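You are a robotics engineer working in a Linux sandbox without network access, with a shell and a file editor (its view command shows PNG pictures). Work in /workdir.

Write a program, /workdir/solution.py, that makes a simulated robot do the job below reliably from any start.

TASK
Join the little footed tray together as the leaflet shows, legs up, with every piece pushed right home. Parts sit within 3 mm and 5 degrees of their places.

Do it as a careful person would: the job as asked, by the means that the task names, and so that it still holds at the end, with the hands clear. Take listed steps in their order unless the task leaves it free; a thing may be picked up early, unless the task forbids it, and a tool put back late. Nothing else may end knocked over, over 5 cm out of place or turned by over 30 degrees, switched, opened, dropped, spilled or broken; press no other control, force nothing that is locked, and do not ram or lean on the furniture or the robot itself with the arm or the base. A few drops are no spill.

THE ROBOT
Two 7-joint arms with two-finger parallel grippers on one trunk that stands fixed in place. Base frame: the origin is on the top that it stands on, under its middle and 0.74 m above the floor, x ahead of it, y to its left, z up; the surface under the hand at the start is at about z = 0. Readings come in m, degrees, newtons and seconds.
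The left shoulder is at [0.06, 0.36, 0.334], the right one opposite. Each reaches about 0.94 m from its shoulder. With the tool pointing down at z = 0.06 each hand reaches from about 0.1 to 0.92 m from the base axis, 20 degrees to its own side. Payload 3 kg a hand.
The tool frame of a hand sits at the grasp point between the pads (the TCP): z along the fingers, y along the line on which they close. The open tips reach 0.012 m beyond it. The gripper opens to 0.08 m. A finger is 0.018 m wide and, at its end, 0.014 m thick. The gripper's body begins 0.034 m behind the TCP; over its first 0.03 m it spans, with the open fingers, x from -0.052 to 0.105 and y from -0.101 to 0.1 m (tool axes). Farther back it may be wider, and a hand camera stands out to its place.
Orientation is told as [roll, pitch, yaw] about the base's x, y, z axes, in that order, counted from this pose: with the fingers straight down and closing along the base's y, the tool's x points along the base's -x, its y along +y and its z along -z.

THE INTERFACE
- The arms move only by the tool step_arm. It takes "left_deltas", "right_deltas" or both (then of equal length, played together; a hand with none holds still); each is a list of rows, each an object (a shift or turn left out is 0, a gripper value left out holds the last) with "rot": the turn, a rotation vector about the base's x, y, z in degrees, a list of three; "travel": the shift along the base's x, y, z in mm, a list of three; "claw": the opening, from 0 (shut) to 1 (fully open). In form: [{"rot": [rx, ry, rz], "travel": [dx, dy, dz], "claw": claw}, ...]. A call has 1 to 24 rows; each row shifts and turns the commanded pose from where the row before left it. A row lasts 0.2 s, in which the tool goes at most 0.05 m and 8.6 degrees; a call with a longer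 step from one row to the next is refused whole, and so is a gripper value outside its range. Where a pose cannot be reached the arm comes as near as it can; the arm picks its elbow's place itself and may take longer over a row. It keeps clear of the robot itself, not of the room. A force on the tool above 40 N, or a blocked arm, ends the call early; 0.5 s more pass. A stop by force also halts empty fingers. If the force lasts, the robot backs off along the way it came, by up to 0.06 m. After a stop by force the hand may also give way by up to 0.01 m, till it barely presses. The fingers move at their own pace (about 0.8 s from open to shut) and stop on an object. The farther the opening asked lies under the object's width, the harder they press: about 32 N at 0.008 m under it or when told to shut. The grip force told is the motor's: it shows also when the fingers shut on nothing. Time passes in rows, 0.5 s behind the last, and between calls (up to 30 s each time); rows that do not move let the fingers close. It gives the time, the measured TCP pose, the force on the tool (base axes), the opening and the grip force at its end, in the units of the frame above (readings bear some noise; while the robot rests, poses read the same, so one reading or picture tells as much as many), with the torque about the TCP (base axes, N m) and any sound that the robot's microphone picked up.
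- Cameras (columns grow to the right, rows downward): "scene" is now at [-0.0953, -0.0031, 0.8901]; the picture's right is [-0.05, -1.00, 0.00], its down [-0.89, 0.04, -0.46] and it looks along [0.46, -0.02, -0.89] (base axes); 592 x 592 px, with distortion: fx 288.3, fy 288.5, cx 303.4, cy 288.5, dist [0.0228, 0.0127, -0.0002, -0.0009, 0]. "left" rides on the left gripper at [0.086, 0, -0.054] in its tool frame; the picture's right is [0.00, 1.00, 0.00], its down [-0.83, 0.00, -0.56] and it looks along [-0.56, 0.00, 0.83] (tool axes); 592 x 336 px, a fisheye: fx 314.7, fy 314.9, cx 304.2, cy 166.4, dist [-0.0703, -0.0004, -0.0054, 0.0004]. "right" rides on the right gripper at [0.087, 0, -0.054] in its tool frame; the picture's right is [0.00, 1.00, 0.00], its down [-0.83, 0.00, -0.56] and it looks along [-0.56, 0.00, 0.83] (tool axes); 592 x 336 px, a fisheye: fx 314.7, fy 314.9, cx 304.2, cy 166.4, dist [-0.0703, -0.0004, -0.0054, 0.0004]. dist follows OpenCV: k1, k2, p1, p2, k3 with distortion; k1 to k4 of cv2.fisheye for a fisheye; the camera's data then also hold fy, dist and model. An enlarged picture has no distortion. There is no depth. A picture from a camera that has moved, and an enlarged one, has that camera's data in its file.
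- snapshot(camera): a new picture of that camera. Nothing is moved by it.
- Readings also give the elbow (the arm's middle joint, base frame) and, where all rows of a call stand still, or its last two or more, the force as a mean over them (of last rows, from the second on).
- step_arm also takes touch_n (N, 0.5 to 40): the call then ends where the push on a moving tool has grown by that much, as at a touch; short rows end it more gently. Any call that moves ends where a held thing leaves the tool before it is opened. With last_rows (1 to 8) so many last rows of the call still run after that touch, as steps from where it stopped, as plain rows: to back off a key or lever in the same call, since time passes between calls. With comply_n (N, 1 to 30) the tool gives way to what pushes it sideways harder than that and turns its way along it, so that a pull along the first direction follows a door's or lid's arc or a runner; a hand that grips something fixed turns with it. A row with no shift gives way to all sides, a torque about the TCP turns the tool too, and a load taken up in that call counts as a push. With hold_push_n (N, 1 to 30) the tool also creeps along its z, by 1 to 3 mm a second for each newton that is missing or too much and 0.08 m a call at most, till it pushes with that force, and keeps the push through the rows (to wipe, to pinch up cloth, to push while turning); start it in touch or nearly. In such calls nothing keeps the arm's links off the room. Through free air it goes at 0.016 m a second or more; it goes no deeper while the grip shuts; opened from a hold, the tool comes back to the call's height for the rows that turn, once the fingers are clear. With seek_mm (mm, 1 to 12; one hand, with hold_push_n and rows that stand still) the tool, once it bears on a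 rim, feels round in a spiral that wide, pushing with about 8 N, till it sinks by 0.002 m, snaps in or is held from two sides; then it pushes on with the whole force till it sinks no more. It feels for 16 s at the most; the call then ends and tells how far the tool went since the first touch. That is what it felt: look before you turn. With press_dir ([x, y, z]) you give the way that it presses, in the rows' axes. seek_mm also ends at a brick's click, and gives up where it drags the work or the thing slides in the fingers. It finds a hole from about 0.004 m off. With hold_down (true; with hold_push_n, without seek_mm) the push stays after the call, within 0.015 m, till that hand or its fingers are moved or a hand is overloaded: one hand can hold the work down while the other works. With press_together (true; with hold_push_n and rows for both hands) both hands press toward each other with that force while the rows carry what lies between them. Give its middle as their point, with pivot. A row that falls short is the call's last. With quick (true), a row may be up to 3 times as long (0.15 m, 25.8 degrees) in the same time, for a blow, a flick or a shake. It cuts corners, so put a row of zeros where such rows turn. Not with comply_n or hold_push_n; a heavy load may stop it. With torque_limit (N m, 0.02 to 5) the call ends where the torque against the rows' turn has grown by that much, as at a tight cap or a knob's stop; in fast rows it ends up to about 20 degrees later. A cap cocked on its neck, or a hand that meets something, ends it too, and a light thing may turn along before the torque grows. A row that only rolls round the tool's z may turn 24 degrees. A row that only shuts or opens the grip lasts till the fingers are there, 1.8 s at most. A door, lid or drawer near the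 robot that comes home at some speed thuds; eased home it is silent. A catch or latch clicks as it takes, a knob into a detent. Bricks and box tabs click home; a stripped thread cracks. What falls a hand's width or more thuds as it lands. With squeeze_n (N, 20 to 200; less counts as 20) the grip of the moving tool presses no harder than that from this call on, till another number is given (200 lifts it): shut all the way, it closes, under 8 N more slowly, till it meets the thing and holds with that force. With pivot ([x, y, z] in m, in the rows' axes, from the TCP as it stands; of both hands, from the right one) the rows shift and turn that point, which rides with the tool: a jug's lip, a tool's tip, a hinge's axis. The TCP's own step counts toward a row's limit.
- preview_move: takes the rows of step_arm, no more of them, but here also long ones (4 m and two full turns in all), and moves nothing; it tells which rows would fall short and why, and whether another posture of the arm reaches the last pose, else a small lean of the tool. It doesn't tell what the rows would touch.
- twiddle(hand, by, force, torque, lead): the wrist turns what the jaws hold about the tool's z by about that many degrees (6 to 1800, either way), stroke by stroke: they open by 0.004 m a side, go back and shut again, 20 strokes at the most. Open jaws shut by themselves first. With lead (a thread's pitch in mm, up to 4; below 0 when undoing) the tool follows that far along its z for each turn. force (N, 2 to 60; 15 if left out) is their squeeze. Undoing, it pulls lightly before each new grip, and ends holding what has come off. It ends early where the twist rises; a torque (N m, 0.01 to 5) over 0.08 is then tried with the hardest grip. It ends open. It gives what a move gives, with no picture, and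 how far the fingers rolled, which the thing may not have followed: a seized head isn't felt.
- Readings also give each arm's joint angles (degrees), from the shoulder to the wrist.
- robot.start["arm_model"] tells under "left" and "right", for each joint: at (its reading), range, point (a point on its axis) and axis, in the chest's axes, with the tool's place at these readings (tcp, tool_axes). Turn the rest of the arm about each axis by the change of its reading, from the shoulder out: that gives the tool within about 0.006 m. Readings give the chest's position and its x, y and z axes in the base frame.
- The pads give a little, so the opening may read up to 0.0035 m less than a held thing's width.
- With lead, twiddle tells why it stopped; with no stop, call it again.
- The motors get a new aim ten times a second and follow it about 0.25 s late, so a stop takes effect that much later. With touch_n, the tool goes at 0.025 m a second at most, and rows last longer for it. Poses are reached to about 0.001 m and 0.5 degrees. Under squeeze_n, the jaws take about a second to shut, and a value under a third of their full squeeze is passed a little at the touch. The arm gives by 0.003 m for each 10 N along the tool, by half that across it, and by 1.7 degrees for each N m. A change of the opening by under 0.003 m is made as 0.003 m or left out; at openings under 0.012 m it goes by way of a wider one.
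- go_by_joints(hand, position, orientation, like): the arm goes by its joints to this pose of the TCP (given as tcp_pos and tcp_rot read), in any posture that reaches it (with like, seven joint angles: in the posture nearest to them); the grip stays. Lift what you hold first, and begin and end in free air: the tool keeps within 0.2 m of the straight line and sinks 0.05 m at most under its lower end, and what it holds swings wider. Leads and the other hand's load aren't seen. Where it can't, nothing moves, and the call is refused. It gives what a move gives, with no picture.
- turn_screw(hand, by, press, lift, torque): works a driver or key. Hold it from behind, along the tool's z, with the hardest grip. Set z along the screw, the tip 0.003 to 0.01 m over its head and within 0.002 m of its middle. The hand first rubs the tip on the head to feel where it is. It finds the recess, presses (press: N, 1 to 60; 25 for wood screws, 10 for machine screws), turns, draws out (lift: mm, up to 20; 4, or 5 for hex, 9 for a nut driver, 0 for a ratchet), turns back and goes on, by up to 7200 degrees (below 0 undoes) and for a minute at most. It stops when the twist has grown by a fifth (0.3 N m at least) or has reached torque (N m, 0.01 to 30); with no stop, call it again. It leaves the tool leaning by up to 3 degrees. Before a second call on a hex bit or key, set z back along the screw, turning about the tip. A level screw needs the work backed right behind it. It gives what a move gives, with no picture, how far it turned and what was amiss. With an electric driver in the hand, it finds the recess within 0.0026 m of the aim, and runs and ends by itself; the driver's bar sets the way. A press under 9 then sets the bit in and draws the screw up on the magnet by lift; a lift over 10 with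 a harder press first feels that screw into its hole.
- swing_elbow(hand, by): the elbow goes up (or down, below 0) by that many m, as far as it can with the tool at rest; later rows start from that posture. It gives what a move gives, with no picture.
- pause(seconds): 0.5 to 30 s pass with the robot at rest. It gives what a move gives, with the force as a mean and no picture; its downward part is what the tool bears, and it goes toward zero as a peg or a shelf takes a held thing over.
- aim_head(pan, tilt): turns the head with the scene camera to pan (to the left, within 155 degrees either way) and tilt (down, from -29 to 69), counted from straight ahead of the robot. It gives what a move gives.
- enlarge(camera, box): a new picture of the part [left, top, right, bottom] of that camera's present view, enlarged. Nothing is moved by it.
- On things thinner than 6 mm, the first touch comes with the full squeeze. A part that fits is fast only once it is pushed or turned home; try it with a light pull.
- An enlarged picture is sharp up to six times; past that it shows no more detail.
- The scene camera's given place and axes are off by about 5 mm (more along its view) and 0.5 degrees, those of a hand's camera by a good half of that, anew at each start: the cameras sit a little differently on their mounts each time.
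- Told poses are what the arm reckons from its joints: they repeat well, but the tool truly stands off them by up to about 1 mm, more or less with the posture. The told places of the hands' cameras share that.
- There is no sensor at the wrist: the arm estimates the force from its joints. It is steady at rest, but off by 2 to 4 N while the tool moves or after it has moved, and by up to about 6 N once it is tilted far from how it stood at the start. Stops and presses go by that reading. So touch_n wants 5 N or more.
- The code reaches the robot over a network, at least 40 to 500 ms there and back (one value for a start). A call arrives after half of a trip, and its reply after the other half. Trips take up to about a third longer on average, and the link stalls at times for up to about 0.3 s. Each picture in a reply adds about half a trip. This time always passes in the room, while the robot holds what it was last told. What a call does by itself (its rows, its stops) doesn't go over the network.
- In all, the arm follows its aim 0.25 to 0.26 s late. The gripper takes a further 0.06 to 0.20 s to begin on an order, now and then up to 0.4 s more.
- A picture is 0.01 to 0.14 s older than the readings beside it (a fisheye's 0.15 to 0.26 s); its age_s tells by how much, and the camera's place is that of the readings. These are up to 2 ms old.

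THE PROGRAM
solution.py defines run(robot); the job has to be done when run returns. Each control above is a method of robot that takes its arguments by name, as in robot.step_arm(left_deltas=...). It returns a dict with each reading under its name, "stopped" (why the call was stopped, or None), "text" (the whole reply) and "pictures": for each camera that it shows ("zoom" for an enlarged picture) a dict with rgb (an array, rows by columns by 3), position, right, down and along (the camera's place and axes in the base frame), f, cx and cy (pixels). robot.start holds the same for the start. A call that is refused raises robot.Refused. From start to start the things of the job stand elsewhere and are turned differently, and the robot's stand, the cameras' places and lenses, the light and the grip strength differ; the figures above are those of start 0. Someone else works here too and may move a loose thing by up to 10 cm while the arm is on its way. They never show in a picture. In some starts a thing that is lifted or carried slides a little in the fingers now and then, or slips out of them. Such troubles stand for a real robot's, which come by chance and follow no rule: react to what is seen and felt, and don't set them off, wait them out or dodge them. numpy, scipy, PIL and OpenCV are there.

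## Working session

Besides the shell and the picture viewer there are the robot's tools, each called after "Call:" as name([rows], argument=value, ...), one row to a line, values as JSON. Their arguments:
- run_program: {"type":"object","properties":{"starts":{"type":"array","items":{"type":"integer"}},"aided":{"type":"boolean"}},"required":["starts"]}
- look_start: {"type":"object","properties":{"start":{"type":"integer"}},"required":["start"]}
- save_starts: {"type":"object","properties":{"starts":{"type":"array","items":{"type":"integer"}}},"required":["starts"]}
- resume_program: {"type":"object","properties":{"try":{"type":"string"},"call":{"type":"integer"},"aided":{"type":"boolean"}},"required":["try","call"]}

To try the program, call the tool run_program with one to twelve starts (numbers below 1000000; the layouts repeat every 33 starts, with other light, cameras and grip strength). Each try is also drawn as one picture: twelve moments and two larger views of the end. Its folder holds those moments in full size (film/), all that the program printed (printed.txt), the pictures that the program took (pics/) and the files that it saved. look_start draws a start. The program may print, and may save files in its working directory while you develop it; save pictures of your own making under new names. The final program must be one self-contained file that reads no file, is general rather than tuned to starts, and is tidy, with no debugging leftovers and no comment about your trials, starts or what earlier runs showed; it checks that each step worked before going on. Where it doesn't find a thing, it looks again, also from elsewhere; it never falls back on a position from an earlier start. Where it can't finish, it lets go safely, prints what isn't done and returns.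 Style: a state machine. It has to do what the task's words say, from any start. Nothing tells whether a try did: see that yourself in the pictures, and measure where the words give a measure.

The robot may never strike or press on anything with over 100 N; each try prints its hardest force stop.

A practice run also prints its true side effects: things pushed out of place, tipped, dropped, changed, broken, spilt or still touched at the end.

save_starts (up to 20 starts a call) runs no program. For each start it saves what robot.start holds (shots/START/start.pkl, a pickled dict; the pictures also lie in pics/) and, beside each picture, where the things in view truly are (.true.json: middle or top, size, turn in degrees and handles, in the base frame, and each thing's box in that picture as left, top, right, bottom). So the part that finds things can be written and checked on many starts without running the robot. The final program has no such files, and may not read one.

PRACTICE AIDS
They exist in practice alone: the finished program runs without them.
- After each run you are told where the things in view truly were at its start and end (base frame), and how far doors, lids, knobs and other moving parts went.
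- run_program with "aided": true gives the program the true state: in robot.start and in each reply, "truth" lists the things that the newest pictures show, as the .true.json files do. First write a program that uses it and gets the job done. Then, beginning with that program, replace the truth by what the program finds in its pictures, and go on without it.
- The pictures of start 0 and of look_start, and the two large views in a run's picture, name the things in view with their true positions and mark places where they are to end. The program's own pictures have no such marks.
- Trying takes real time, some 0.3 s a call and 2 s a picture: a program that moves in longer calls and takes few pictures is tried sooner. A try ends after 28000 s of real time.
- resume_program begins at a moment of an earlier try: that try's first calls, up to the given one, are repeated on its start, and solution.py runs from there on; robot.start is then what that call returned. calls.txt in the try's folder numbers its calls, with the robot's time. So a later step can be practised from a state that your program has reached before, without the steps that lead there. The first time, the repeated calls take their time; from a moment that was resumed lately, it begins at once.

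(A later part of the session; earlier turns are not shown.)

```bash
cd /workdir && cat src/g_states.py
```

```text
# ---------------------------------------------------------------------------------------------
# The job, as a state machine: each state does one step, checks it and returns the next state
# ---------------------------------------------------------------------------------------------

MAX_SETBACKS = 40
FAILURES = (Trouble, ValueError, IndexError, cv2.error)  # a step that did not work, or a fit that broke down
# How far a thing that stays level, any piece (x along it) and a held piece (tool axes) may be
# off: most likely, and after a small push or slide.
LEVEL_DOUBTS = np.array([[0.8, 0.8, 0.6, 0.1, 0.1, 0.25], [5, 5, 0.8, 0.15, 0.15, 2.5]])
PIECE_DOUBTS = np.array([[0.8, 0.8, 0.7, 0.15, 0.1, 0.1], LOOSE_DOUBT])
GRIP_DOUBTS = np.array([[0.5, 0.4, 0.5, 0.1, 0.1, 0.1], [5, 0.5, 5, 0.5, 5, 0.5]])
# Where to aim, try after try, when a piece lands beside its joint: along and across the camera's view.
PROBES = ((0, 0), (1.3, 0), (-1.3, 0), (0, 0), (0, 1.3), (0, -1.3), (2.8, 0), (-2.8, 0),
          (1.5, 1.8), (-1.5, -1.8), (1.5, -1.8), (-1.5, 1.8))
HOVER = 220.0  # about how high the tool gets between a piece's stand and its seat
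AHEAD = np.array([500.0, 0.0, 0.0])
SPOTS = [np.array([x, y, 20.0]) for x in (330, 620) for y in (-560, -280, 0, 280, 560)]


class Assembler:
    def __init__(self, robot):
        self.rig, self.bench = Rig(robot), Bench()
        self.job = self.seat = self.origin = self.focus = self.leads = self.inspected = None
        self.setbacks = self.looks = self.misses = 0

    def run(self):
        state = self.survey
        while state:
            try:
                state = state()
            except FAILURES as trouble:
                print(f'Setback: {trouble}.')
                self.setbacks += 1
                state = self.recover if self.setbacks < MAX_SETBACKS else self.finish

    # Getting about.

    def route(self, arm, start, goal):
        """Stops on the lowest clear way from one tool pose to another."""
        load = arm.held
        obstacles = [thing for thing in self.bench.obstacles(load) if thing is not TABLE]
        for height in np.arange(0 if load else SAFE_HEIGHT, PARK_HEIGHT + 60, 20):
            stops = [raised(start, height), raised(goal, height)]
            tools = np.array(stops[:1] + arm.way(stops[0], stops[1:], 30))
            if ((not load or clearance(load.shape, tools @ arm.grip, obstacles + [TABLE]) > LOAD_ROOM)
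                    and clearance(fingers_shape(60), tools, obstacles) > TRAVEL_ROOM
                    and arm.room(tools, obstacles) > TRAVEL_ROOM):
                break
        else:
            stops = [raised(start, 330), raised(goal, 330)]
        stops = [stop for before, stop in zip([start] + stops, stops + [goal]) if apart(before, stop).max() > 0.01]
        return stops or [goal]

    def travel(self, arm, goal, opening=None):
        arm.go(self.route(arm, arm.aim, goal), opening)

    def park(self, *arms):
        for arm in arms:
            if not arm.held and not arm.parked:
                stops = self.route(arm, arm.aim, arm.home)
                arm.go(stops if arm.reaches(stops) else [raised(arm.aim, PARK_HEIGHT)], FULL_OPENING)
                if arm.swivel > 15 or not arm.parked:
                    arm.straighten()

    def can_go(self, arm, *stops):
        """Gets the other hand out of the way and tells whether this one reaches the stops."""
        self.park(self.rig.other(arm))
        return arm.reaches(self.route(arm, arm.aim, stops[0]) + list(stops[1:]))

    # Looking.

    def look_around(self, point, distance=420.0, count=3, arm=None):
        """Views of a point from several directions, by the hand that gets round it best, or else by the head."""
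        arms = sorted(self.rig.arms, key=lambda a: abs(np.linalg.norm((point - a.shoulder)[:2]) - 480))
        views = []
        for arm in [arm] if arm else arms:
            self.park(*[arm] * (arm.swivel > MAX_SWIVEL))
            for tool in self.bench.viewpoints(arm, point, distance, count):
                if self.can_go(arm, tool):
                    self.travel(arm, tool, FULL_OPENING)
                    views.append(self.rig.hand_view(arm))
            if views:
                return views
        self.park(*self.rig.arms)
        return [self.rig.scene_view(point, 260)]

    def find(self, name, shape, likely):
        """Hunts for a standing thing with the head's camera, and then spot by spot with the hands'."""
        def views():
            self.park(*self.rig.arms)
            yield self.rig.scene_view(likely, 450)
            yield self.rig.scene_view()
            for spot in sorted(SPOTS, key=lambda spot: np.linalg.norm(spot - likely)):
                yield from self.look_around(spot, 460, 1)

        thing = Thing(name, shape, np.eye(4))
        for view in views():
            if hunt([view], thing, self.bench.things(), likely, 750) > (SEEN if self.setbacks else CLEAR):
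                return thing
        raise Trouble(f'a {name} is not found')

    def tray_view(self):
        """The head camera's close view of the tray, aligned to it."""
        view = self.rig.scene_view(self.bench.panel.middle + 70 * Z, 190)
        error = CameraError(view.shot_error, (1.5, 1.5, 1.5, 0.02, 0.02, 0.1))
        refine([view], self.bench.tray(), self.bench.things(), [error], (2.5, 1.5, 0.8))
        return view

    def locate(self, views, things, doubts, frame=None):
        """Follows things; if the fit is not clear, hunts around for a better one. Tells whether they are seen."""
        first = things[0]
        quality = follow(views, things, self.bench.things(), doubts, frame)
        if quality < (CLEAR if first not in self.bench.tray()[1:] else FAINT):
            rival = Piece(first.kind, first.pose) if isinstance(first, Piece) else Thing('', merged(things), first.pose)
            if hunt(views, rival, self.bench.things(*things), first.middle, 160) > max(SEEN, quality + 0.08):
                move_together(things, rival.pose)
                return True
        return quality > FAINT

    def locate_standing(self, views, things):
        move_together(things, levelled(things[0].pose))
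        return self.locate(views, things, LEVEL_DOUBTS)

    def locate_piece(self, views, piece):
        return self.locate(views, [piece], PIECE_DOUBTS, piece.pose @ lengthwise(piece))

    def locate_held(self, views, arm, doubts):
        """Measures how the piece sits in the fingers, where it may have slid or swung."""
        piece = arm.held
        quality = follow(views, [piece], self.bench.things(), doubts, arm.pose)
        if quality < CLEAR:
            needed = max(SEEN, quality + 0.08)
            for pitch, sink in itertools.product((0, -15, 15, -30, 30, -50, 50, -75, 75), (0, 12)):
                rival = Piece(piece.kind, shift(z=-sink) @ arm.pose @ turn(Y, pitch) @ arm.grip)
                rival_quality = track(views, [rival], self.bench.things(piece), 1.5 * doubts[-1], arm.pose)
                if rival_quality > needed:
                    piece.pose, quality, needed = rival.pose, rival_quality, rival_quality
        arm.note_grip()
        return quality > FAINT

    def review(self, views, centre):
        """Checks each thing that the views show well, and hunts around the centre for lost pieces."""
        bench = self.bench
        if exposure(views, bench.panel, bench.things()) > 0.7:
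            self.locate_standing(views, bench.tray())
        for board, *stock in map(bench.stocked, bench.boards):
            if (exposure(views, board, bench.things()) > 0.7
                    and follow(views, [board], bench.things(), LEVEL_DOUBTS) < SEEN and stock):
                self.locate_standing(views, [board] + stock)
        for piece in bench.pieces:
            if not piece.lost and exposure(views, piece, bench.things()) > 0.6:
                piece.lost = not self.locate_piece(views, piece)
                bench.book(piece, HOME if piece.place is None else 2 * HOME)
        for piece in sorted(bench.lost(), key=lambda piece: -np.ptp(piece.shape.corners, axis=0).max()):
            rivals = [Piece(piece.kind, where) for where in [piece.pose] * 2 + bench.vacancies(piece.kind)]
            qualities = [hunt(views, rivals[0], bench.things(), centre, 260)]
            qualities += [follow(views, [rival], bench.things(), PIECE_DOUBTS, rival.pose @ lengthwise(rival))
                          for rival in rivals[1:]]
            qualities *= np.array([exposure(views, rival, bench.things()) > 0.5 for rival in rivals])
            if max(qualities) > (SEEN + CLEAR) / 2:
                piece.pose, piece.lost = rivals[np.argmax(qualities)].pose, False
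                bench.book(piece)

    def leads_to(self, piece):
        """Spots where a lost piece may lie: what the head's camera suggests, then all of the table."""
        spots = sorted(SPOTS, key=lambda spot: np.linalg.norm(spot - piece.middle))
        for spot in [piece.middle * [1, 1, 0]] + spots:
            self.park(*self.rig.arms)
            rival = Piece(piece.kind, piece.pose)
            if hunt([self.rig.scene_view(spot, 220)], rival, self.bench.things(), spot, 260) > SEEN:
                piece.pose = rival.pose
                yield piece.middle
        yield from spots

    def news(self):
        """What calls for a new look at the whole tray when it changes."""
        return self.bench.next_kind(), self.setbacks, self.rig.thuds

    # The states: finding out where things are.

    def survey(self):
        """Finds the leaflet's stand, the panel and the two boards."""
        rig, bench = self.rig, self.bench
        for arm in rig.arms:
            arm.go([raised(arm.aim, PARK_HEIGHT), arm.home], FULL_OPENING)
        leaflet = Thing('leaflet', LEAFLET, np.eye(4))
        for point in (None, 0.4 * AHEAD):
            if not bench.leaflet and hunt([rig.scene_view(point, 400)], leaflet, [], 0.6 * AHEAD, 750) > SEEN:
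                bench.leaflet = leaflet
        bench.panel = self.find('panel', PANEL, AHEAD)
        bench.boards.append(self.find('board', LOADED_BOARD, bench.panel.middle))
        bench.boards.append(self.find('board', LOADED_BOARD, 2 * bench.panel.middle - bench.boards[0].middle))
        return self.calibrate

    def calibrate(self):
        """Adjusts the cameras' mounts and the standing things to views from all cameras, and finds the pieces."""
        rig, bench = self.rig, self.bench
        self.park(*rig.arms)
        whole, views = rig.scene_view(), [rig.scene_view(bench.panel.middle, 480)]
        centres = [transform(board.pose, np.array([0, 35, 10])) for board in bench.boards]
        looks = [self.look_around(centre) for centre in centres]
        views += sum(looks, [])
        for arm in rig.arms:
            if not any(view.mount_error is arm.mount_error for view in views):
                views += self.look_around(bench.panel.middle, arm=arm)
        things = [bench.panel] + bench.boards
        adjust(views, things, bench.things(), [rig.scene_error] + [arm.mount_error for arm in rig.arms])
        if min(agreement(views, [thing], bench.things()) for thing in things) < FAINT:
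            raise Trouble('the pictures do not agree')
        if bench.leaflet:
            track([whole], [bench.leaflet], bench.things(), STANDING_DOUBT)
        for board in bench.boards:
            board.shape = BOARD
            bench.pieces += [Piece(kind, board.pose @ where) for kind in LEAFLET_ORDER for where in kind.shelf]
        for board, look, centre in zip(bench.boards, looks, centres):
            bench.pieces.append(Piece(RUNNER, board.pose @ RUNNER_REST, lost=True))
            self.review(look, centre)
        return self.choose

    def search(self):
        """Looks closely at the spot in doubt."""
        centre = self.focus * [1, 1, 0] + 20 * Z
        self.review(self.look_around(centre), centre)
        return self.choose

    def sweep(self):
        """Follows the next lead to a lost piece."""
        self.focus = next(self.leads, None)
        return self.finish if self.focus is None else self.search

    # The states: taking a piece.

    def choose(self):
        """Picks the next piece in the leaflet's order, and the hand and the grasp for it."""
        bench, arms = self.bench, self.rig.arms
        kind = bench.next_kind()
        if self.setbacks < MAX_SETBACKS and bench.tray()[1:] and self.inspected != self.news():
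            return self.inspect
        if self.setbacks >= MAX_SETBACKS or kind is None:
            return self.finish
        for piece in bench.lost(kind):
            self.leads = self.leads or self.leads_to(piece)
            return self.sweep
        self.leads = None
        self.park(*[arm for arm in arms if arm.swivel > MAX_SWIVEL])
        strays, pieces = bench.strays(), bench.loose(kind)
        others = [piece for piece in pieces if piece not in strays]
        for job in itertools.chain(bench.jobs(arms, strays), bench.jobs(arms, others)):
            tool, target = job.grasp.tool, job.target
            if self.can_go(job.arm, stand_off(tool), tool, raised(tool, HOVER), raised(target, HOVER), target):
                self.job = job
                return self.approach if job.grasp.hold else self.drag
        self.focus = pieces[0].middle
        raise Trouble(f'no hand can take a {kind.name}')

    def approach(self):
        """Stops short of the piece and looks where exactly it is."""
        arm, piece, grasp = self.job[:3]
        self.focus, expected = piece.middle, piece.pose
        piece.failures += 1
        self.travel(arm, stand_off(grasp.tool), FULL_OPENING)
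        piece.lost = not self.locate([self.rig.hand_view(arm)], [piece], LEVEL_DOUBTS)
        if piece.lost or (apart(expected @ lengthwise(piece), piece.pose @ lengthwise(piece)) > (2.5, 4)).any():
            self.focus = piece.middle
            raise Trouble(f'the {piece.name} is not where it was')
        self.job = self.job._replace(grasp=grasp._replace(tool=piece.pose @ inverse(expected) @ grasp.tool))
        return self.grasp

    def grasp(self):
        """Takes the piece and lifts it; one that already sticks in its joint is only set right and pressed home."""
        arm, piece, grasp = self.job[:3]
        arm.go([stand_off(grasp.tool)], grasp.opening)
        unladen = arm.load
        self.close_on(arm, piece, grasp)
        self.looks = self.misses = 0
        self.origin, self.seat = piece.pose, self.bench.joint_of(piece)
        if self.seat:
            arm.feel(self.hover_pose(self.height_left()), step=2.0, force=9)
            return self.press
        if arm.feel(shift(z=20) @ arm.aim, force=12) or arm.load - unladen > 4 + piece.failures / 2:
            if not arm.empty:
                arm.feel(self.origin @ inverse(arm.grip), step=4.0)
                self.let_go(arm)
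            raise Trouble(f'the {piece.name} does not come up freely')
        return self.carry

    def close_on(self, arm, piece, grasp):
        """Goes in from the stand-off and shuts the fingers, which square the piece up between them."""
        if arm.feel(grasp.tool) and apart(arm.pose, grasp.tool)[0] > 3:
            raise Trouble(f'the fingers met something on the way to the {piece.name}')
        arm.set_opening(0)
        if not -3.5 < arm.gap - grasp.hold.width < 6:
            arm.set_opening(grasp.opening)
            raise Trouble(f'the fingers missed the {piece.name}')
        arm.held, arm.hold = piece, grasp.hold
        arm.grip = squared(inverse(arm.pose) @ piece.pose, grasp.hold, arm.askew)
        piece.pose = arm.pose @ arm.grip

    def let_go(self, arm):
        arm.held = None
        arm.set_opening(arm.gap + 14)
        arm.feel(arm.aim @ shift(z=-35), force=15)
        arm.go([arm.aim @ shift(z=-45)], FULL_OPENING)

    # The states: joining a piece.

    def hover_pose(self, height):
        """The tool's pose that holds the piece that high above its seat."""
        return self.bench.panel.pose @ shift(z=height) @ self.seat.goal @ inverse(self.job.arm.grip)

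    def height_left(self):
        middle = self.job.piece.shape.middle
        return (self.job.piece.middle - transform(self.bench.panel.pose @ self.seat.goal, middle))[2]

    def carry(self):
        """Brings the held piece over a seat, or to whatever detour it needs."""
        arm, piece, place = self.job.arm, self.job.piece, self.job.place
        if piece.kind is not self.bench.next_kind() or self.looks > len(PROBES) + 4:
            return self.set_down
        for self.seat, _ in up_to(8, self.bench.placements(arm, piece, arm.grip, arm.gap, place, GRIP_SLACK)):
            hover = raised(self.hover_pose(piece.kind.entry + 20), SAFE_HEIGHT)
            if not arm.askew and self.can_go(arm, hover, self.hover_pose(0)):
                self.job = self.job._replace(place=self.seat.place)
                self.travel(arm, hover)
                return self.line_up
        return self.hand_over

    def line_up(self):
        """Measures the held piece and the tray in one picture."""
        arm, piece = self.job.arm, self.job.piece
        self.focus, before = self.bench.panel.middle, self.hover_pose(0)
        self.looks += 1
        views = [self.rig.hand_view(arm)]
        if not self.locate_standing(views, self.bench.tray()):
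            self.looks += 6
            raise Trouble('the tray is not where it was')
        if not self.locate_held(views + [self.tray_view()], arm, GRIP_DOUBTS):
            self.looks += 4
            raise Trouble(f'the {piece.name} is not in the fingers as it was')
        return self.carry if (apart(before, self.hover_pose(0)) > (4, 2.5)).any() else self.insert

    def insert(self):
        """Lowers the piece into its joint by feel."""
        arm, piece = self.job.arm, self.job.piece
        panel, entry = self.bench.panel.pose, piece.kind.entry
        along, across = PROBES[self.misses % len(PROBES)]
        probe = shift(*turn(Z, heading(arm.pose[:3, :3] @ HAND_CAMERA_AXIS))[:3, :3] @ (along, across, 0))
        above, lined_up = (probe @ self.hover_pose(entry + height) for height in (12, 3))
        # A leg comes down a little outside its corner, to pass the aprons' ends.
        leeway = shift(*panel[:3, :3] @ (np.sign(self.seat.goal[:3, 3]) * [2.5, 2.5, 0] * (piece.kind is LEG)))
        arm.go([leeway @ raised(above, arm.aim[2, 3])])
        if not arm.feel(leeway @ above):
            arm.go([above, lined_up], step=5.0)
            lag = difference(piece.pose, lined_up @ arm.grip) * [1, 1, 0, 0, 0, 1]
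            lined_up = displaced(lined_up @ arm.grip, 0.7 * lag) @ inverse(arm.grip)
            arm.play([lined_up], pressing=True)
            arm.feel(shift(z=-entry - 4.5) @ lined_up, step=2.0 if entry < 20 else 3.0, force=9)
        return self.press if self.height_left() < piece.kind.bite else self.withdraw

    def press(self):
        """Pushes the piece right home."""
        arm = self.job.arm
        if self.height_left() > 2.0:
            arm.feel(shift(z=-self.height_left() - 5) @ arm.aim, step=2.0, force=20)
        if self.height_left() > 2.5:
            return self.withdraw
        arm.play(line_between(arm.aim, shift(z=-3) @ arm.aim, 1.0), pressing=True)
        return self.release

    def withdraw(self):
        """Lifts a piece that did not go in, for another try."""
        arm, piece = self.job.arm, self.job.piece
        self.misses += 1
        arm.feel(shift(z=max(piece.kind.entry - self.height_left(), 0) + 8) @ arm.aim, force=15)
        if arm.empty:
            raise Trouble(f'the {piece.name} slipped out')
        return self.carry

    def release(self):
        """Lets go, backs off and looks whether the piece sits right home, and the others still do."""
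        arm, piece, bench = self.job.arm, self.job.piece, self.bench
        arm.play(line_between(arm.aim, arm.pose, 2.0), pressing=True)
        self.let_go(arm)
        self.focus, piece.pose, piece.place = bench.panel.middle, bench.panel.pose @ self.seat.goal, self.seat.place
        views = [self.rig.hand_view(arm)]
        seen = self.locate_standing(views, bench.tray())
        views.append(self.tray_view())
        piece.lost = not (seen and self.locate_piece(views, piece))
        bench.book(piece)
        if piece.place is None:
            raise Trouble(f'the {piece.name} does not look home')
        print(f'Joined a {piece.name}.')
        for other in bench.tray()[1:]:
            if exposure(views, other, bench.things()) > 0.45 and agreement(views, [other], bench.things()) < FAINT:
                raise Trouble(f'a joined {other.name} is not where it was')
        return self.choose

    # The states: detours and setbacks.

    def hand_over(self):
        """Passes the piece to the other hand, which takes it the way it has to go in."""
        giver, piece = self.job.arm, self.job.piece
        taker = self.rig.other(giver)
        ways = [] if giver.askew else self.bench.handovers(giver, taker, piece, giver.grip, giver.gap)
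        for where, grasp in up_to(8, ways):
            waiting = grasp.tool @ shift(z=-90)
            if self.can_go(giver, where @ inverse(giver.grip)):
                self.travel(giver, where @ inverse(giver.grip))
                if self.can_go(taker, waiting, grasp.tool):
                    break
        else:
            return self.set_down
        self.looks += 3
        self.travel(taker, waiting, FULL_OPENING)
        views = [self.rig.hand_view(giver), self.rig.hand_view(taker)]
        if not self.locate_held(views, giver, GRIP_DOUBTS + [1, 1, 1, 3, 1, 1]):
            raise Trouble(f'the {piece.name} is not in the fingers as it was')
        grasp = grasp._replace(tool=piece.pose @ inverse(where) @ grasp.tool)
        taker.go([grasp.tool @ shift(z=-60)], grasp.opening)
        self.close_on(taker, piece, grasp)
        self.job = Job(taker, piece, grasp)
        self.let_go(giver)
        self.park(giver)
        return self.carry

    def set_down(self):
        """Lays the held piece on a free spot, or else back where it was."""
        arm, piece = self.job.arm, self.job.piece
        self.setbacks += 1
        for tool in [*up_to(8, self.bench.free_spots(arm, piece, arm.grip, arm.gap)), self.origin @ inverse(arm.grip)]:
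            above = shift(z=70) @ tool
            if arm.room([tool], self.bench.obstacles(piece)) > 0 and self.can_go(arm, above, tool):
                self.travel(arm, above)
                arm.feel(shift(z=-4) @ tool, step=4.0, force=6)
                self.let_go(arm)
                self.focus = piece.middle
                return self.search
        raise Trouble(f'there is no spot for the {piece.name}')

    def drag(self):
        """Makes room round a piece that the fingers cannot get at, by drawing a thing along under their tips."""
        arm, thing, grasp, target, _ = self.job
        self.setbacks += 1
        move = shift(*(target - grasp.tool)[:2, 3])
        self.travel(arm, raised(grasp.tool, SAFE_HEIGHT), 0)
        if arm.feel(shift(z=-6) @ grasp.tool, force=6):
            pressed = shift(z=-2) @ arm.aim
            arm.play([pressed] * 2, pressing=True)
            arm.play(line_between(pressed, move @ pressed, 5.0), pressing=True, touch_n=14)
            move_together(self.bench.carried_by(thing), shift(*(arm.pose - pressed)[:2, 3]) @ thing.pose)
        arm.feel(raised(arm.aim, SAFE_HEIGHT), force=20)
        self.focus = thing.middle
        return self.search

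    def recover(self):
        """After a setback: backs the empty hands off, and looks again."""
        for arm in self.rig.arms:
            if arm.held and arm.empty:
                self.focus, arm.held.lost, arm.held = arm.held.middle, True, None
            if not arm.held and arm.pose[2, 3] < 300:
                arm.feel(arm.aim @ shift(z=-50), force=20)
        if not self.bench.pieces:
            self.bench = Bench()
            return self.survey
        return self.step_aside if any(arm.held for arm in self.rig.arms) else self.search

    def step_aside(self):
        """Takes the held piece back over where it came from, so that the head's camera sees the tray."""
        arm = self.job.arm
        self.park(self.rig.other(arm))
        arm.feel(raised(arm.aim, SAFE_HEIGHT + 50), force=15)
        self.travel(arm, raised(self.job.grasp.tool, SAFE_HEIGHT + 50))
        self.locate_standing([self.rig.scene_view(self.bench.panel.middle, 300)], self.bench.tray())
        return self.carry

    def inspect(self):
        """Looks at the whole tray from three sides."""
        self.focus, joined = self.bench.panel.middle, len(self.bench.tray())
        self.review(self.look_around(self.focus + 50 * Z, 380), self.focus)
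        self.setbacks += len(self.bench.tray()) < joined
        self.inspected = self.news()
        return self.choose

    def finish(self):
        """Lays down what is still held, takes the hands away and reports."""
        for arm in self.rig.arms:
            with suppress(Trouble):
                if arm.held:
                    self.set_down()
            with suppress(Trouble):
                self.park(arm)
        joined = Counter(piece.kind for piece in self.bench.pieces if piece.place is not None)
        missing = [f'{len(kind.places) - joined[kind]} x {kind.name}' for kind in LEAFLET_ORDER
                   if joined[kind] < len(kind.places)]
        print('Not joined: ' + ', '.join(missing) if missing else 'The tray is joined.')


def run(robot):
    Assembler(robot).run()
```

```bash
cd /workdir && cat src/e_arm.py src/z_dev.py tools/drop_harness.py
```

```text
# ---------------------------------------------------------------------------------------------
# The arms and cameras
# ---------------------------------------------------------------------------------------------

MAX_ROWS = 24
FAST, CARRY, GUARDED = 42.0, 30.0, 12.0  # mm for each row
PARK_HEIGHT = 420.0
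PARK_JOINTS = [-58, -17, 0, 128, 0, 70, 0]  # the posture there with the elbow upright
MAX_SWIVEL = 40.0
STICTION = np.array([0.55, 0.55, 0.55, 0.35, 0.35, 0.35])  # how far a free tool may rest off its aim


class Trouble(Exception):
    """A step did not work out."""


def lean(tools):
    """How far the tools point away from straight down."""
    return np.degrees(np.arccos(np.clip(-tools[..., 2, 2], -1, 1)))


def limb(start, end, thickness):
    length = np.linalg.norm(end - start)
    return Thing('arm', Shape([block(thickness, thickness, -50, length + 50, tone=VAGUE)]),
                 shift(*start) @ swing(Z, end - start))


def line_between(start, end, step):
    """Poses along the straight way, at most a step and 8 degrees apart."""
    distance, angle = apart(start, end)
    count = int(max(distance / step, angle / 8)) + 1
    return [displaced(start, difference(start, end) * (k + 1) / count) for k in range(count)]


def rows_through(start, poses):
    steps = [difference(first, second) for first, second in zip([start] + poses, poses)]
    return [{'travel': step[:3].tolist(), 'rot': step[3:].tolist()} for step in steps]


class Arm:
    def __init__(self, rig, side):
        start = rig.robot.start
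        self.rig, self.side, self.sign = rig, side, 1 if side == 'left' else -1
        self.shoulder = np.add(start['chest position'], start['arm_model'][side]['point'][0]) * 1000
        self.mount_error = np.zeros(6)
        self.held = self.hold = self.grip = None  # the piece in the fingers, how, and its pose in the tool frame
        self.read(start)
        self.aim = self.pose
        self.camera = (inverse(self.pose) @ camera_pose(start['pictures'][side]))[:3, 3]
        self.home = self.from_polar([430, 58 * self.sign, PARK_HEIGHT, 0, 0, 0])

    def read(self, reply):
        axes = Rotation.from_euler('xyz', reply[f'{self.side}_tcp_rot'], degrees=True).as_matrix()
        self.pose = pose(np.array(reply[f'{self.side}_tcp_pos']) * 1000, axes) @ TOOL_DOWN
        self.elbow = np.array(reply[f'{self.side}_elbow']) * 1000
        self.gap = reply[f'{self.side}_finger_gap'] * 1000
        self.load = -reply[f'{self.side}_force'][2]
        self.swivel = abs(reply[f'{self.side}_joint angles'][2])  # of the elbow, out of its upright plane
        if self.held:
            self.held.pose = self.pose @ self.grip

    def note_grip(self):
        self.grip = inverse(self.pose) @ self.held.pose

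    @property
    def empty(self):
        return self.gap < 4.0

    @property
    def askew(self):
        """Whether the held piece is wedged between the fingers by its edges."""
        return self.gap > self.hold.width + 1.0

    @property
    def parked(self):
        return (apart(self.pose, self.home) < 5).all()

    # What the arm can reach, and the room it takes.

    def wrist_frames(self, tools):
        """The tool frames turned about their z so that x points to the shoulder."""
        frames = np.array(tools)
        frames[..., :3, 1] = unit(np.cross(frames[..., :3, 2], self.shoulder - frames[..., :3, 3]))
        frames[..., :3, 0] = np.cross(frames[..., :3, 1], frames[..., :3, 2])
        return frames

    def strain(self, tools):
        """0 for a comfortable tool pose; about 1 where the arm comes to its limits."""
        tools = np.asarray(tools)
        wrists = self.wrist_frames(tools)
        stretch = np.linalg.norm((wrists @ np.r_[WRIST_CENTRE, 1])[..., :3] - self.shoulder, axis=-1)
        cosine, sine = ((tools[..., :3, 0] * wrists[..., :3, axis]).sum(-1) for axis in (0, 1))
        twist = wrapped(45 * self.sign - heading((cosine, sine)))
        nearness = np.linalg.norm(tools[..., :2, 3] - self.shoulder[:2], axis=-1)
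        excess = [(stretch - 600) / 105, (340 - stretch) / 120, (255 - stretch) / 22, (380 - nearness) / 170,
                  (np.abs(twist) - 120) / 38, np.abs(twist) / 450, lean(tools) / 100]
        return (np.maximum(excess, 0) ** 2).sum(0)

    def room(self, tools, things):
        """The least room around the hand and the wrist at the tool poses; the wrist minds the trunk itself."""
        foreign = [thing for thing in things if thing is not TRUNK]
        return min(clearance(PALM, tools, things), clearance(WRIST, self.wrist_frames(tools), foreign))

    def fingers(self):
        return Thing('fingers', fingers_shape(round(self.gap)), self.pose)

    def body(self):
        wrist = self.wrist_frames(self.pose)
        return [self.fingers(), Thing('palm', PALM, self.pose), Thing('wrist', WRIST, wrist),
                limb(self.shoulder, self.elbow, 140),
                limb(self.elbow, transform(wrist, WRIST_CENTRE), 130)]

    # Ways. Long ones go round the shoulder, which keeps the last joint within its range.

    def polar(self, tool):
        """Radius, bearing and height of the tool, its lean (two numbers) and its twist."""
        offset = tool[:3, 3] - self.shoulder
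        local = turn(Z, -heading(offset)) @ tool @ TOOL_DOWN
        tilt = swing(Z, local[:3, 2])
        twist = wrapped(heading(tilt[:3, :3].T @ local[:3, 0]), -45 * self.sign)
        return np.r_[np.linalg.norm(offset[:2]), heading(offset), tool[2, 3], difference(np.eye(4), tilt)[3:5], twist]

    def from_polar(self, values):
        radius, bearing, height, lean_x, lean_y, twist = values
        return (shift(*self.shoulder[:2]) @ turn(Z, bearing) @ shift(radius, 0, height)
                @ motion(np.array([0, 0, 0, lean_x, lean_y, 0])) @ turn(Z, twist) @ TOOL_DOWN)

    def way(self, start, stops, step):
        poses = []
        for end in stops:
            if (apart(start, end) < (170, 15)).all():
                poses += line_between(start, end, step)
            else:
                first, last = self.polar(start), self.polar(end)
                change = last - first
                length = np.linalg.norm([change[0], np.radians(change[1]) * max(first[0], last[0]), change[2]])
                angle = abs(change[1] + change[5]) + np.linalg.norm(change[3:5])
                for share in np.linspace(0, 1, int(max(length / step, angle / 7.8)) + 2)[1:]:
                    poses += line_between(poses[-1] if poses else start, self.from_polar(first + change * share), 49)
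            start = end
        return poses

    def reaches(self, stops):
        """Asks the robot whether the arm can go through these poses from where it stands."""
        ways = [self.way(start, [end], FAST) for start, end in zip([self.aim] + stops, stops)]
        stride = max(5, sum(map(len, ways)) // (MAX_ROWS - len(stops)) + 1)
        poses = [tool for way in ways for tool in way[::-stride][::-1]]
        try:
            reply = self.rig.robot.preview_move(**{f'{self.side}_deltas': rows_through(self.aim, poses)})
        except self.rig.robot.Refused:
            return False
        return 'fall short' not in reply['text']

    # Moving.

    def play(self, poses, opening=None, pressing=False, **options):
        """Sends the tool through the poses; gives the reason if it was stopped, else None."""
        for first in range(0, len(poses), MAX_ROWS):
            part, start = poses[first:first + MAX_ROWS], self.aim
            rows = rows_through(start, part)
            if opening is not None:
                rows[0]['claw'] = float(np.clip(opening / FULL_OPENING, 0, 1))
            stopped = self.rig.call('step_arm', **{f'{self.side}_deltas': rows}, **options)['stopped']
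            self.aim = part[-1]
            if not stopped and (apart(self.pose, self.aim) > (12, 6)).any():
                stopped = 'it fell short'
            if stopped:
                self.aim = min(line_between(start, part[-1], 0.2), key=lambda p: apart(p, self.pose).sum())
            if stopped or not pressing:
                self.aim = displaced(self.pose, np.clip(difference(self.pose, self.aim), -STICTION, STICTION))
            if stopped:
                return stopped
        return None

    def go(self, stops, opening=None, step=None):
        """A move through free air that ends at rest."""
        for _ in range(2):
            poses = self.way(self.aim, stops, step or (CARRY if self.held else FAST))
            stopped = self.play(poses + poses[-1:] * 2, opening)
            if stopped:
                raise Trouble(f'the {self.side} arm was stopped: {stopped}')
            if (apart(self.pose, stops[-1]) < (2.0, 1.2)).all():
                return
            stops = stops[-1:]
        raise Trouble(f'the {self.side} arm fell short')

    def feel(self, goal, step=GUARDED, force=8.0, opening=None):
        """A slow straight move that ends at a touch; tells whether it was stopped."""
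        return self.play(line_between(self.aim, goal, step), opening, touch_n=force) is not None

    def set_opening(self, opening):
        self.play([self.aim] * 2, opening)

    def straighten(self):
        """Parks the arm by its joints, with the elbow upright; over many moves that wanders to one side."""
        angles = Rotation.from_matrix((self.home @ TOOL_DOWN)[:3, :3]).as_euler('xyz', degrees=True)
        self.rig.call('go_by_joints', hand=self.side, position=(self.home[:3, 3] / 1000).tolist(),
                      orientation=angles.tolist(), like=PARK_JOINTS)
        self.aim = self.pose


class Rig:
    """The robot's controls, with both arms' readings kept up to date."""

    def __init__(self, robot):
        self.robot = robot
        self.arms = [Arm(self, side) for side in ('left', 'right')]
        self.scene_error = np.zeros(6)
        self.thuds = 0
        self.lenses = dict(robot.start['pictures'])
        self.scene_pose = camera_pose(self.lenses['scene'])

    def call(self, control, **arguments):
        try:
            reply = getattr(self.robot, control)(**arguments)
        except self.robot.Refused as refusal:
            raise Trouble(f'{control} was refused: {refusal}') from refusal
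        if 'left_tcp_pos' in reply:
            for arm in self.arms:
                arm.read(reply)
        self.thuds += 'thud' in reply['text']
        return reply

    def other(self, arm):
        return self.arms[arm is self.arms[0]]

    def picture(self, camera, box=None):
        if box is None:
            return self.call('snapshot', camera=camera)['pictures'][camera]
        return self.call('enlarge', camera=camera, box=[int(n) for n in box])['pictures']['zoom']

    def hand_view(self, arm):
        """The enlarged middle of a hand camera's picture, once the arm is at rest."""
        height, width = self.lenses[arm.side]['rgb'].shape[:2]
        box = [(width - height) / 2, 0, (width + height) / 2, height]
        self.call('pause', seconds=0.5)
        view = View(self.picture(arm.side, box), arm.mount_error, [arm.fingers(), TRUNK] + self.other(arm).body())
        view.told[:3, 3] = transform(arm.pose, arm.camera)  # keeps the camera rigid with the tool's reading
        return view

    def scene_view(self, point=None, radius=200.0):
        """The scene camera's whole picture, or the part around a point."""
        box, lens = None, self.lenses['scene']
        if point is not None:
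            local, size = transform(inverse(self.scene_pose), point), lens['rgb'].shape[0]
            half = np.clip(lens['f'] * radius / local[2], size / 12, size / 2)
            middle = np.clip(local[:2] / local[2] * lens['f'] + (lens['cx'], lens['cy']), half, size - half)
            box = np.r_[middle - half, middle + half]
        return View(self.picture('scene', box), self.scene_error,
                    [TRUNK] + [part for arm in self.arms for part in arm.body()])


# ======== development hooks (not part of the final program) ========
import pickle, time, traceback, builtins
np.set_printoptions(precision=1, suppress=True, linewidth=200)
LOG = dict(pics=[], events=[])
DEV = {}
def _d(T):
    return '%s %s' % (T[:3, 3].round(1), Rotation.from_matrix(T[:3, :3]).as_euler('xyz', degrees=True).round(1))
def _world(A):
    b = A.bench
    return [(t.name, t.pose.copy(), getattr(t, 'place', None), getattr(t, 'lost', False), t.shape is LOADED_BOARD) for t in [b.panel, b.leaflet] + b.boards + b.pieces if t]
def _wrap(obj, name, after):
    f = getattr(obj, name)
    def g(*a, **k):
        r = f(*a, **k); after(r, *a, **k); return r
    setattr(obj, name, g)
def _hooks(A):
    rig = A.rig; G = globals(); n = [0]
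    def pic(p, camera, box=None):
        LOG['pics'].append(dict(camera=camera, box=box, picture=p, state=DEV.get('state'), world=_world(A), mounts=[a.mount_error.copy() for a in rig.arms] + [rig.scene_error.copy()],
            arms=[(a.pose, a.gap, a.elbow, a.held and A.bench.pieces.index(a.held), a.grip) for a in rig.arms], truth=DEV.get('truth')))
        print('   pic', len(LOG['pics']) - 1, camera)
    _wrap(rig, 'picture', pic)
    def call(r, control, **k):
        n[0] += 1
        if r.get('truth'): DEV['truth'] = r['truth']
        if 'clock' in r: DEV['clock'] = r['clock']
        if control == 'step_arm':
            a = rig.arms['right_deltas' in k]
            known = ('clock', 'left_', 'right_', 'chest', 'head')
            extra = [l for l in r['text'].split('\n') if l and not l.startswith(known) and 'joints allow a turn' not in l]
            if 'touch_n' in k or extra or DEV.get('state') in ('insert', 'grasp', 'drag'):
                print('    %s %s F%s gap %.1f j%s %s' % (a.side[0], _d(a.pose @ TOOL_DOWN), np.array(r[a.side + '_force']), a.gap, np.array(r[a.side + '_joint angles'])[:3].round().astype(int), ' | '.join(extra)[:170]))
            if DEV.get('state') == 'insert' and a.held: print('      off', difference(A.bench.panel.pose @ A.seat.goal, a.held.pose).round(2).tolist(), 'view', round(heading(a.pose[:3, :3] @ HAND_CAMERA_AXIS)))
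            for l in extra:
                if 'leant' in l or 'heard' in l: DEV['notes'].append('%.0f %s' % (r['clock'], l))
        if control == 'go_by_joints': print('    straighten', k['hand'], r[k['hand'] + '_joint angles'], r['stopped'])
    _wrap(rig, 'call', call)
    for a in rig.arms:
        _wrap(a, 'reaches', lambda r, stops, a=a: r or print('   unreachable', a.side, [a.polar(s).round() for s in stops], a.strain(stops).round(2)))
    _wrap(rig.robot, 'preview_move', lambda r, **k: 'fall short' in r['text'] and print('   preview:', r['text'][:200].replace('\n', ' | '))) if hasattr(rig.robot, 'preview_move') else 0
    tr = G['track']
    def track(views, things, scenery, doubt, frame=None):
        t = things[0]; f = shift(*t.middle) if frame is None else frame; p = t.pose
        q = tr(views, things, scenery, doubt, frame)
        if not DEV.get('hunting'): print('   track', t.name, len(things), 'q %.2f' % q, difference(np.eye(4), inverse(f) @ t.pose @ inverse(p) @ f), 'sd', doubt[0])
        return q
    G['track'] = track
    hu = G['hunt']
    def hunt(views, thing, *a, **k):
        DEV['hunting'] = 1; t0 = time.time(); q = hu(views, thing, *a, **k); DEV['hunting'] = 0
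        print('   hunt', thing.name, 'q %.2f' % q, _d(thing.pose @ lengthwise(thing)), '%.1fs' % (time.time() - t0)); return q
    G['hunt'] = hunt
    _wrap(A, 'calibrate', lambda r, *a: print('   mounts', [np.round(m, 2).tolist() for m in [x.mount_error for x in rig.arms] + [rig.scene_error]]))
    def mis(r, piece):
        if np.abs(r[1]).max() < 15: print('   misfit', piece.name, 'xy %.1f z %.1f..%.1f' % (np.linalg.norm(r[1][:, :2], axis=1).max(), r[1][:, 2].min(), r[1][:, 2].max()))
    _wrap(Bench, 'misfit', lambda r, b, piece: mis(r, piece))
    _wrap(A, 'insert', lambda r: print('   height left %.1f' % A.height_left()))
    for name in STATES:
        def mk(name, f):
            def g(*a):
                DEV['state'] = name; j = A.job
                print('[%s] t=%.0f cpu=%.0f' % (name, DEV.get('clock', 0), time.process_time() - DEV['t0']), ('%s %s cost %.2f open %d place %s' % (j.arm.side, j.piece.name, j.grasp.cost, j.grasp.opening, j.place)) if name in ('approach', 'drag') else '')
                if DEV.get('stop') and DEV['stop'](A, name): return None
                try: return f(*a)
                except (ValueError, IndexError, cv2.error): print(traceback.format_exc()); raise
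            return g
        if hasattr(A, name): setattr(A, name, mk(name, getattr(A, name)))
STATES = 'survey calibrate sweep press withdraw step_aside drag search choose approach grasp carry line_up insert release hand_over set_down recover inspect finish find_tray nudge'.split()
def run(robot):
    DEV.clear(); DEV['notes'] = []; DEV['t0'] = time.process_time(); LOG['pics'].clear()
    out = open('log.txt', 'w'); tail = []
    def pr(*a, **k):
        s = ' '.join(str(x) for x in a); out.write(s + '\n'); out.flush()
        if s.startswith(('Setback', 'Not', 'The tray', 'Traceback')): tail.append(s)
    globals()['print'] = pr
    globals()['MAX_SETBACKS'] = globals().get('_MAX', 6)
    A = Assembler(robot); _hooks(A); globals().get('_setup', lambda A: 0)(A)
    try:
        A.run()
    except Exception:
        pr(traceback.format_exc())
    LOG['world'] = _world(A); LOG['start'] = dict(robot.start)
    pickle.dump(LOG, open('log.pkl', 'wb'))
    builtins.print('\n'.join([t[:90] if t[0] == 'S' else t for t in tail[:4] + tail[4:][-2:]] + DEV['notes'][:3]))

_MAX=24
def _setup(A):
    """test harness: lets go of the carried piece at random points, to exercise the recovery"""
    seed=int(abs(A.rig.scene_pose[:3,3]).sum()*1e4)%100000+int(A.rig.lenses['scene']['rgb'].sum()%1000)
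    rng=np.random.default_rng(seed); picks=set(rng.choice(13,3,replace=False)); count=[0]
    def mk(arm,play):
        def g(poses,opening=None,pressing=False,**o):
            if DEV.get('state')=='carry' and arm.held and len(poses)>9:
                count[0]+=1
                if count[0]-1 in picks:
                    k=int(rng.integers(2,min(len(poses)-3,19)))
                    rows=rows_through(arm.aim,poses[:k+3]); rows[k-1]['claw']=min(1,(arm.gap+25)/80)
                    A.rig.call('step_arm',**{arm.side+'_deltas':rows}); arm.aim=poses[k+2]
                    play([arm.aim]*2); play([arm.aim]*2,0); play([arm.aim]*3,0)
                    print('DROP',arm.held.name,_d(arm.pose),'gap',arm.gap); DEV['drops']=DEV.get('drops',[])+[arm.held.name]
                    return 'test drop of a '+arm.held.name
            return play(poses,opening,pressing,**o)
        return g
    for arm in A.rig.arms: arm.play=mk(arm,arm.play)
```

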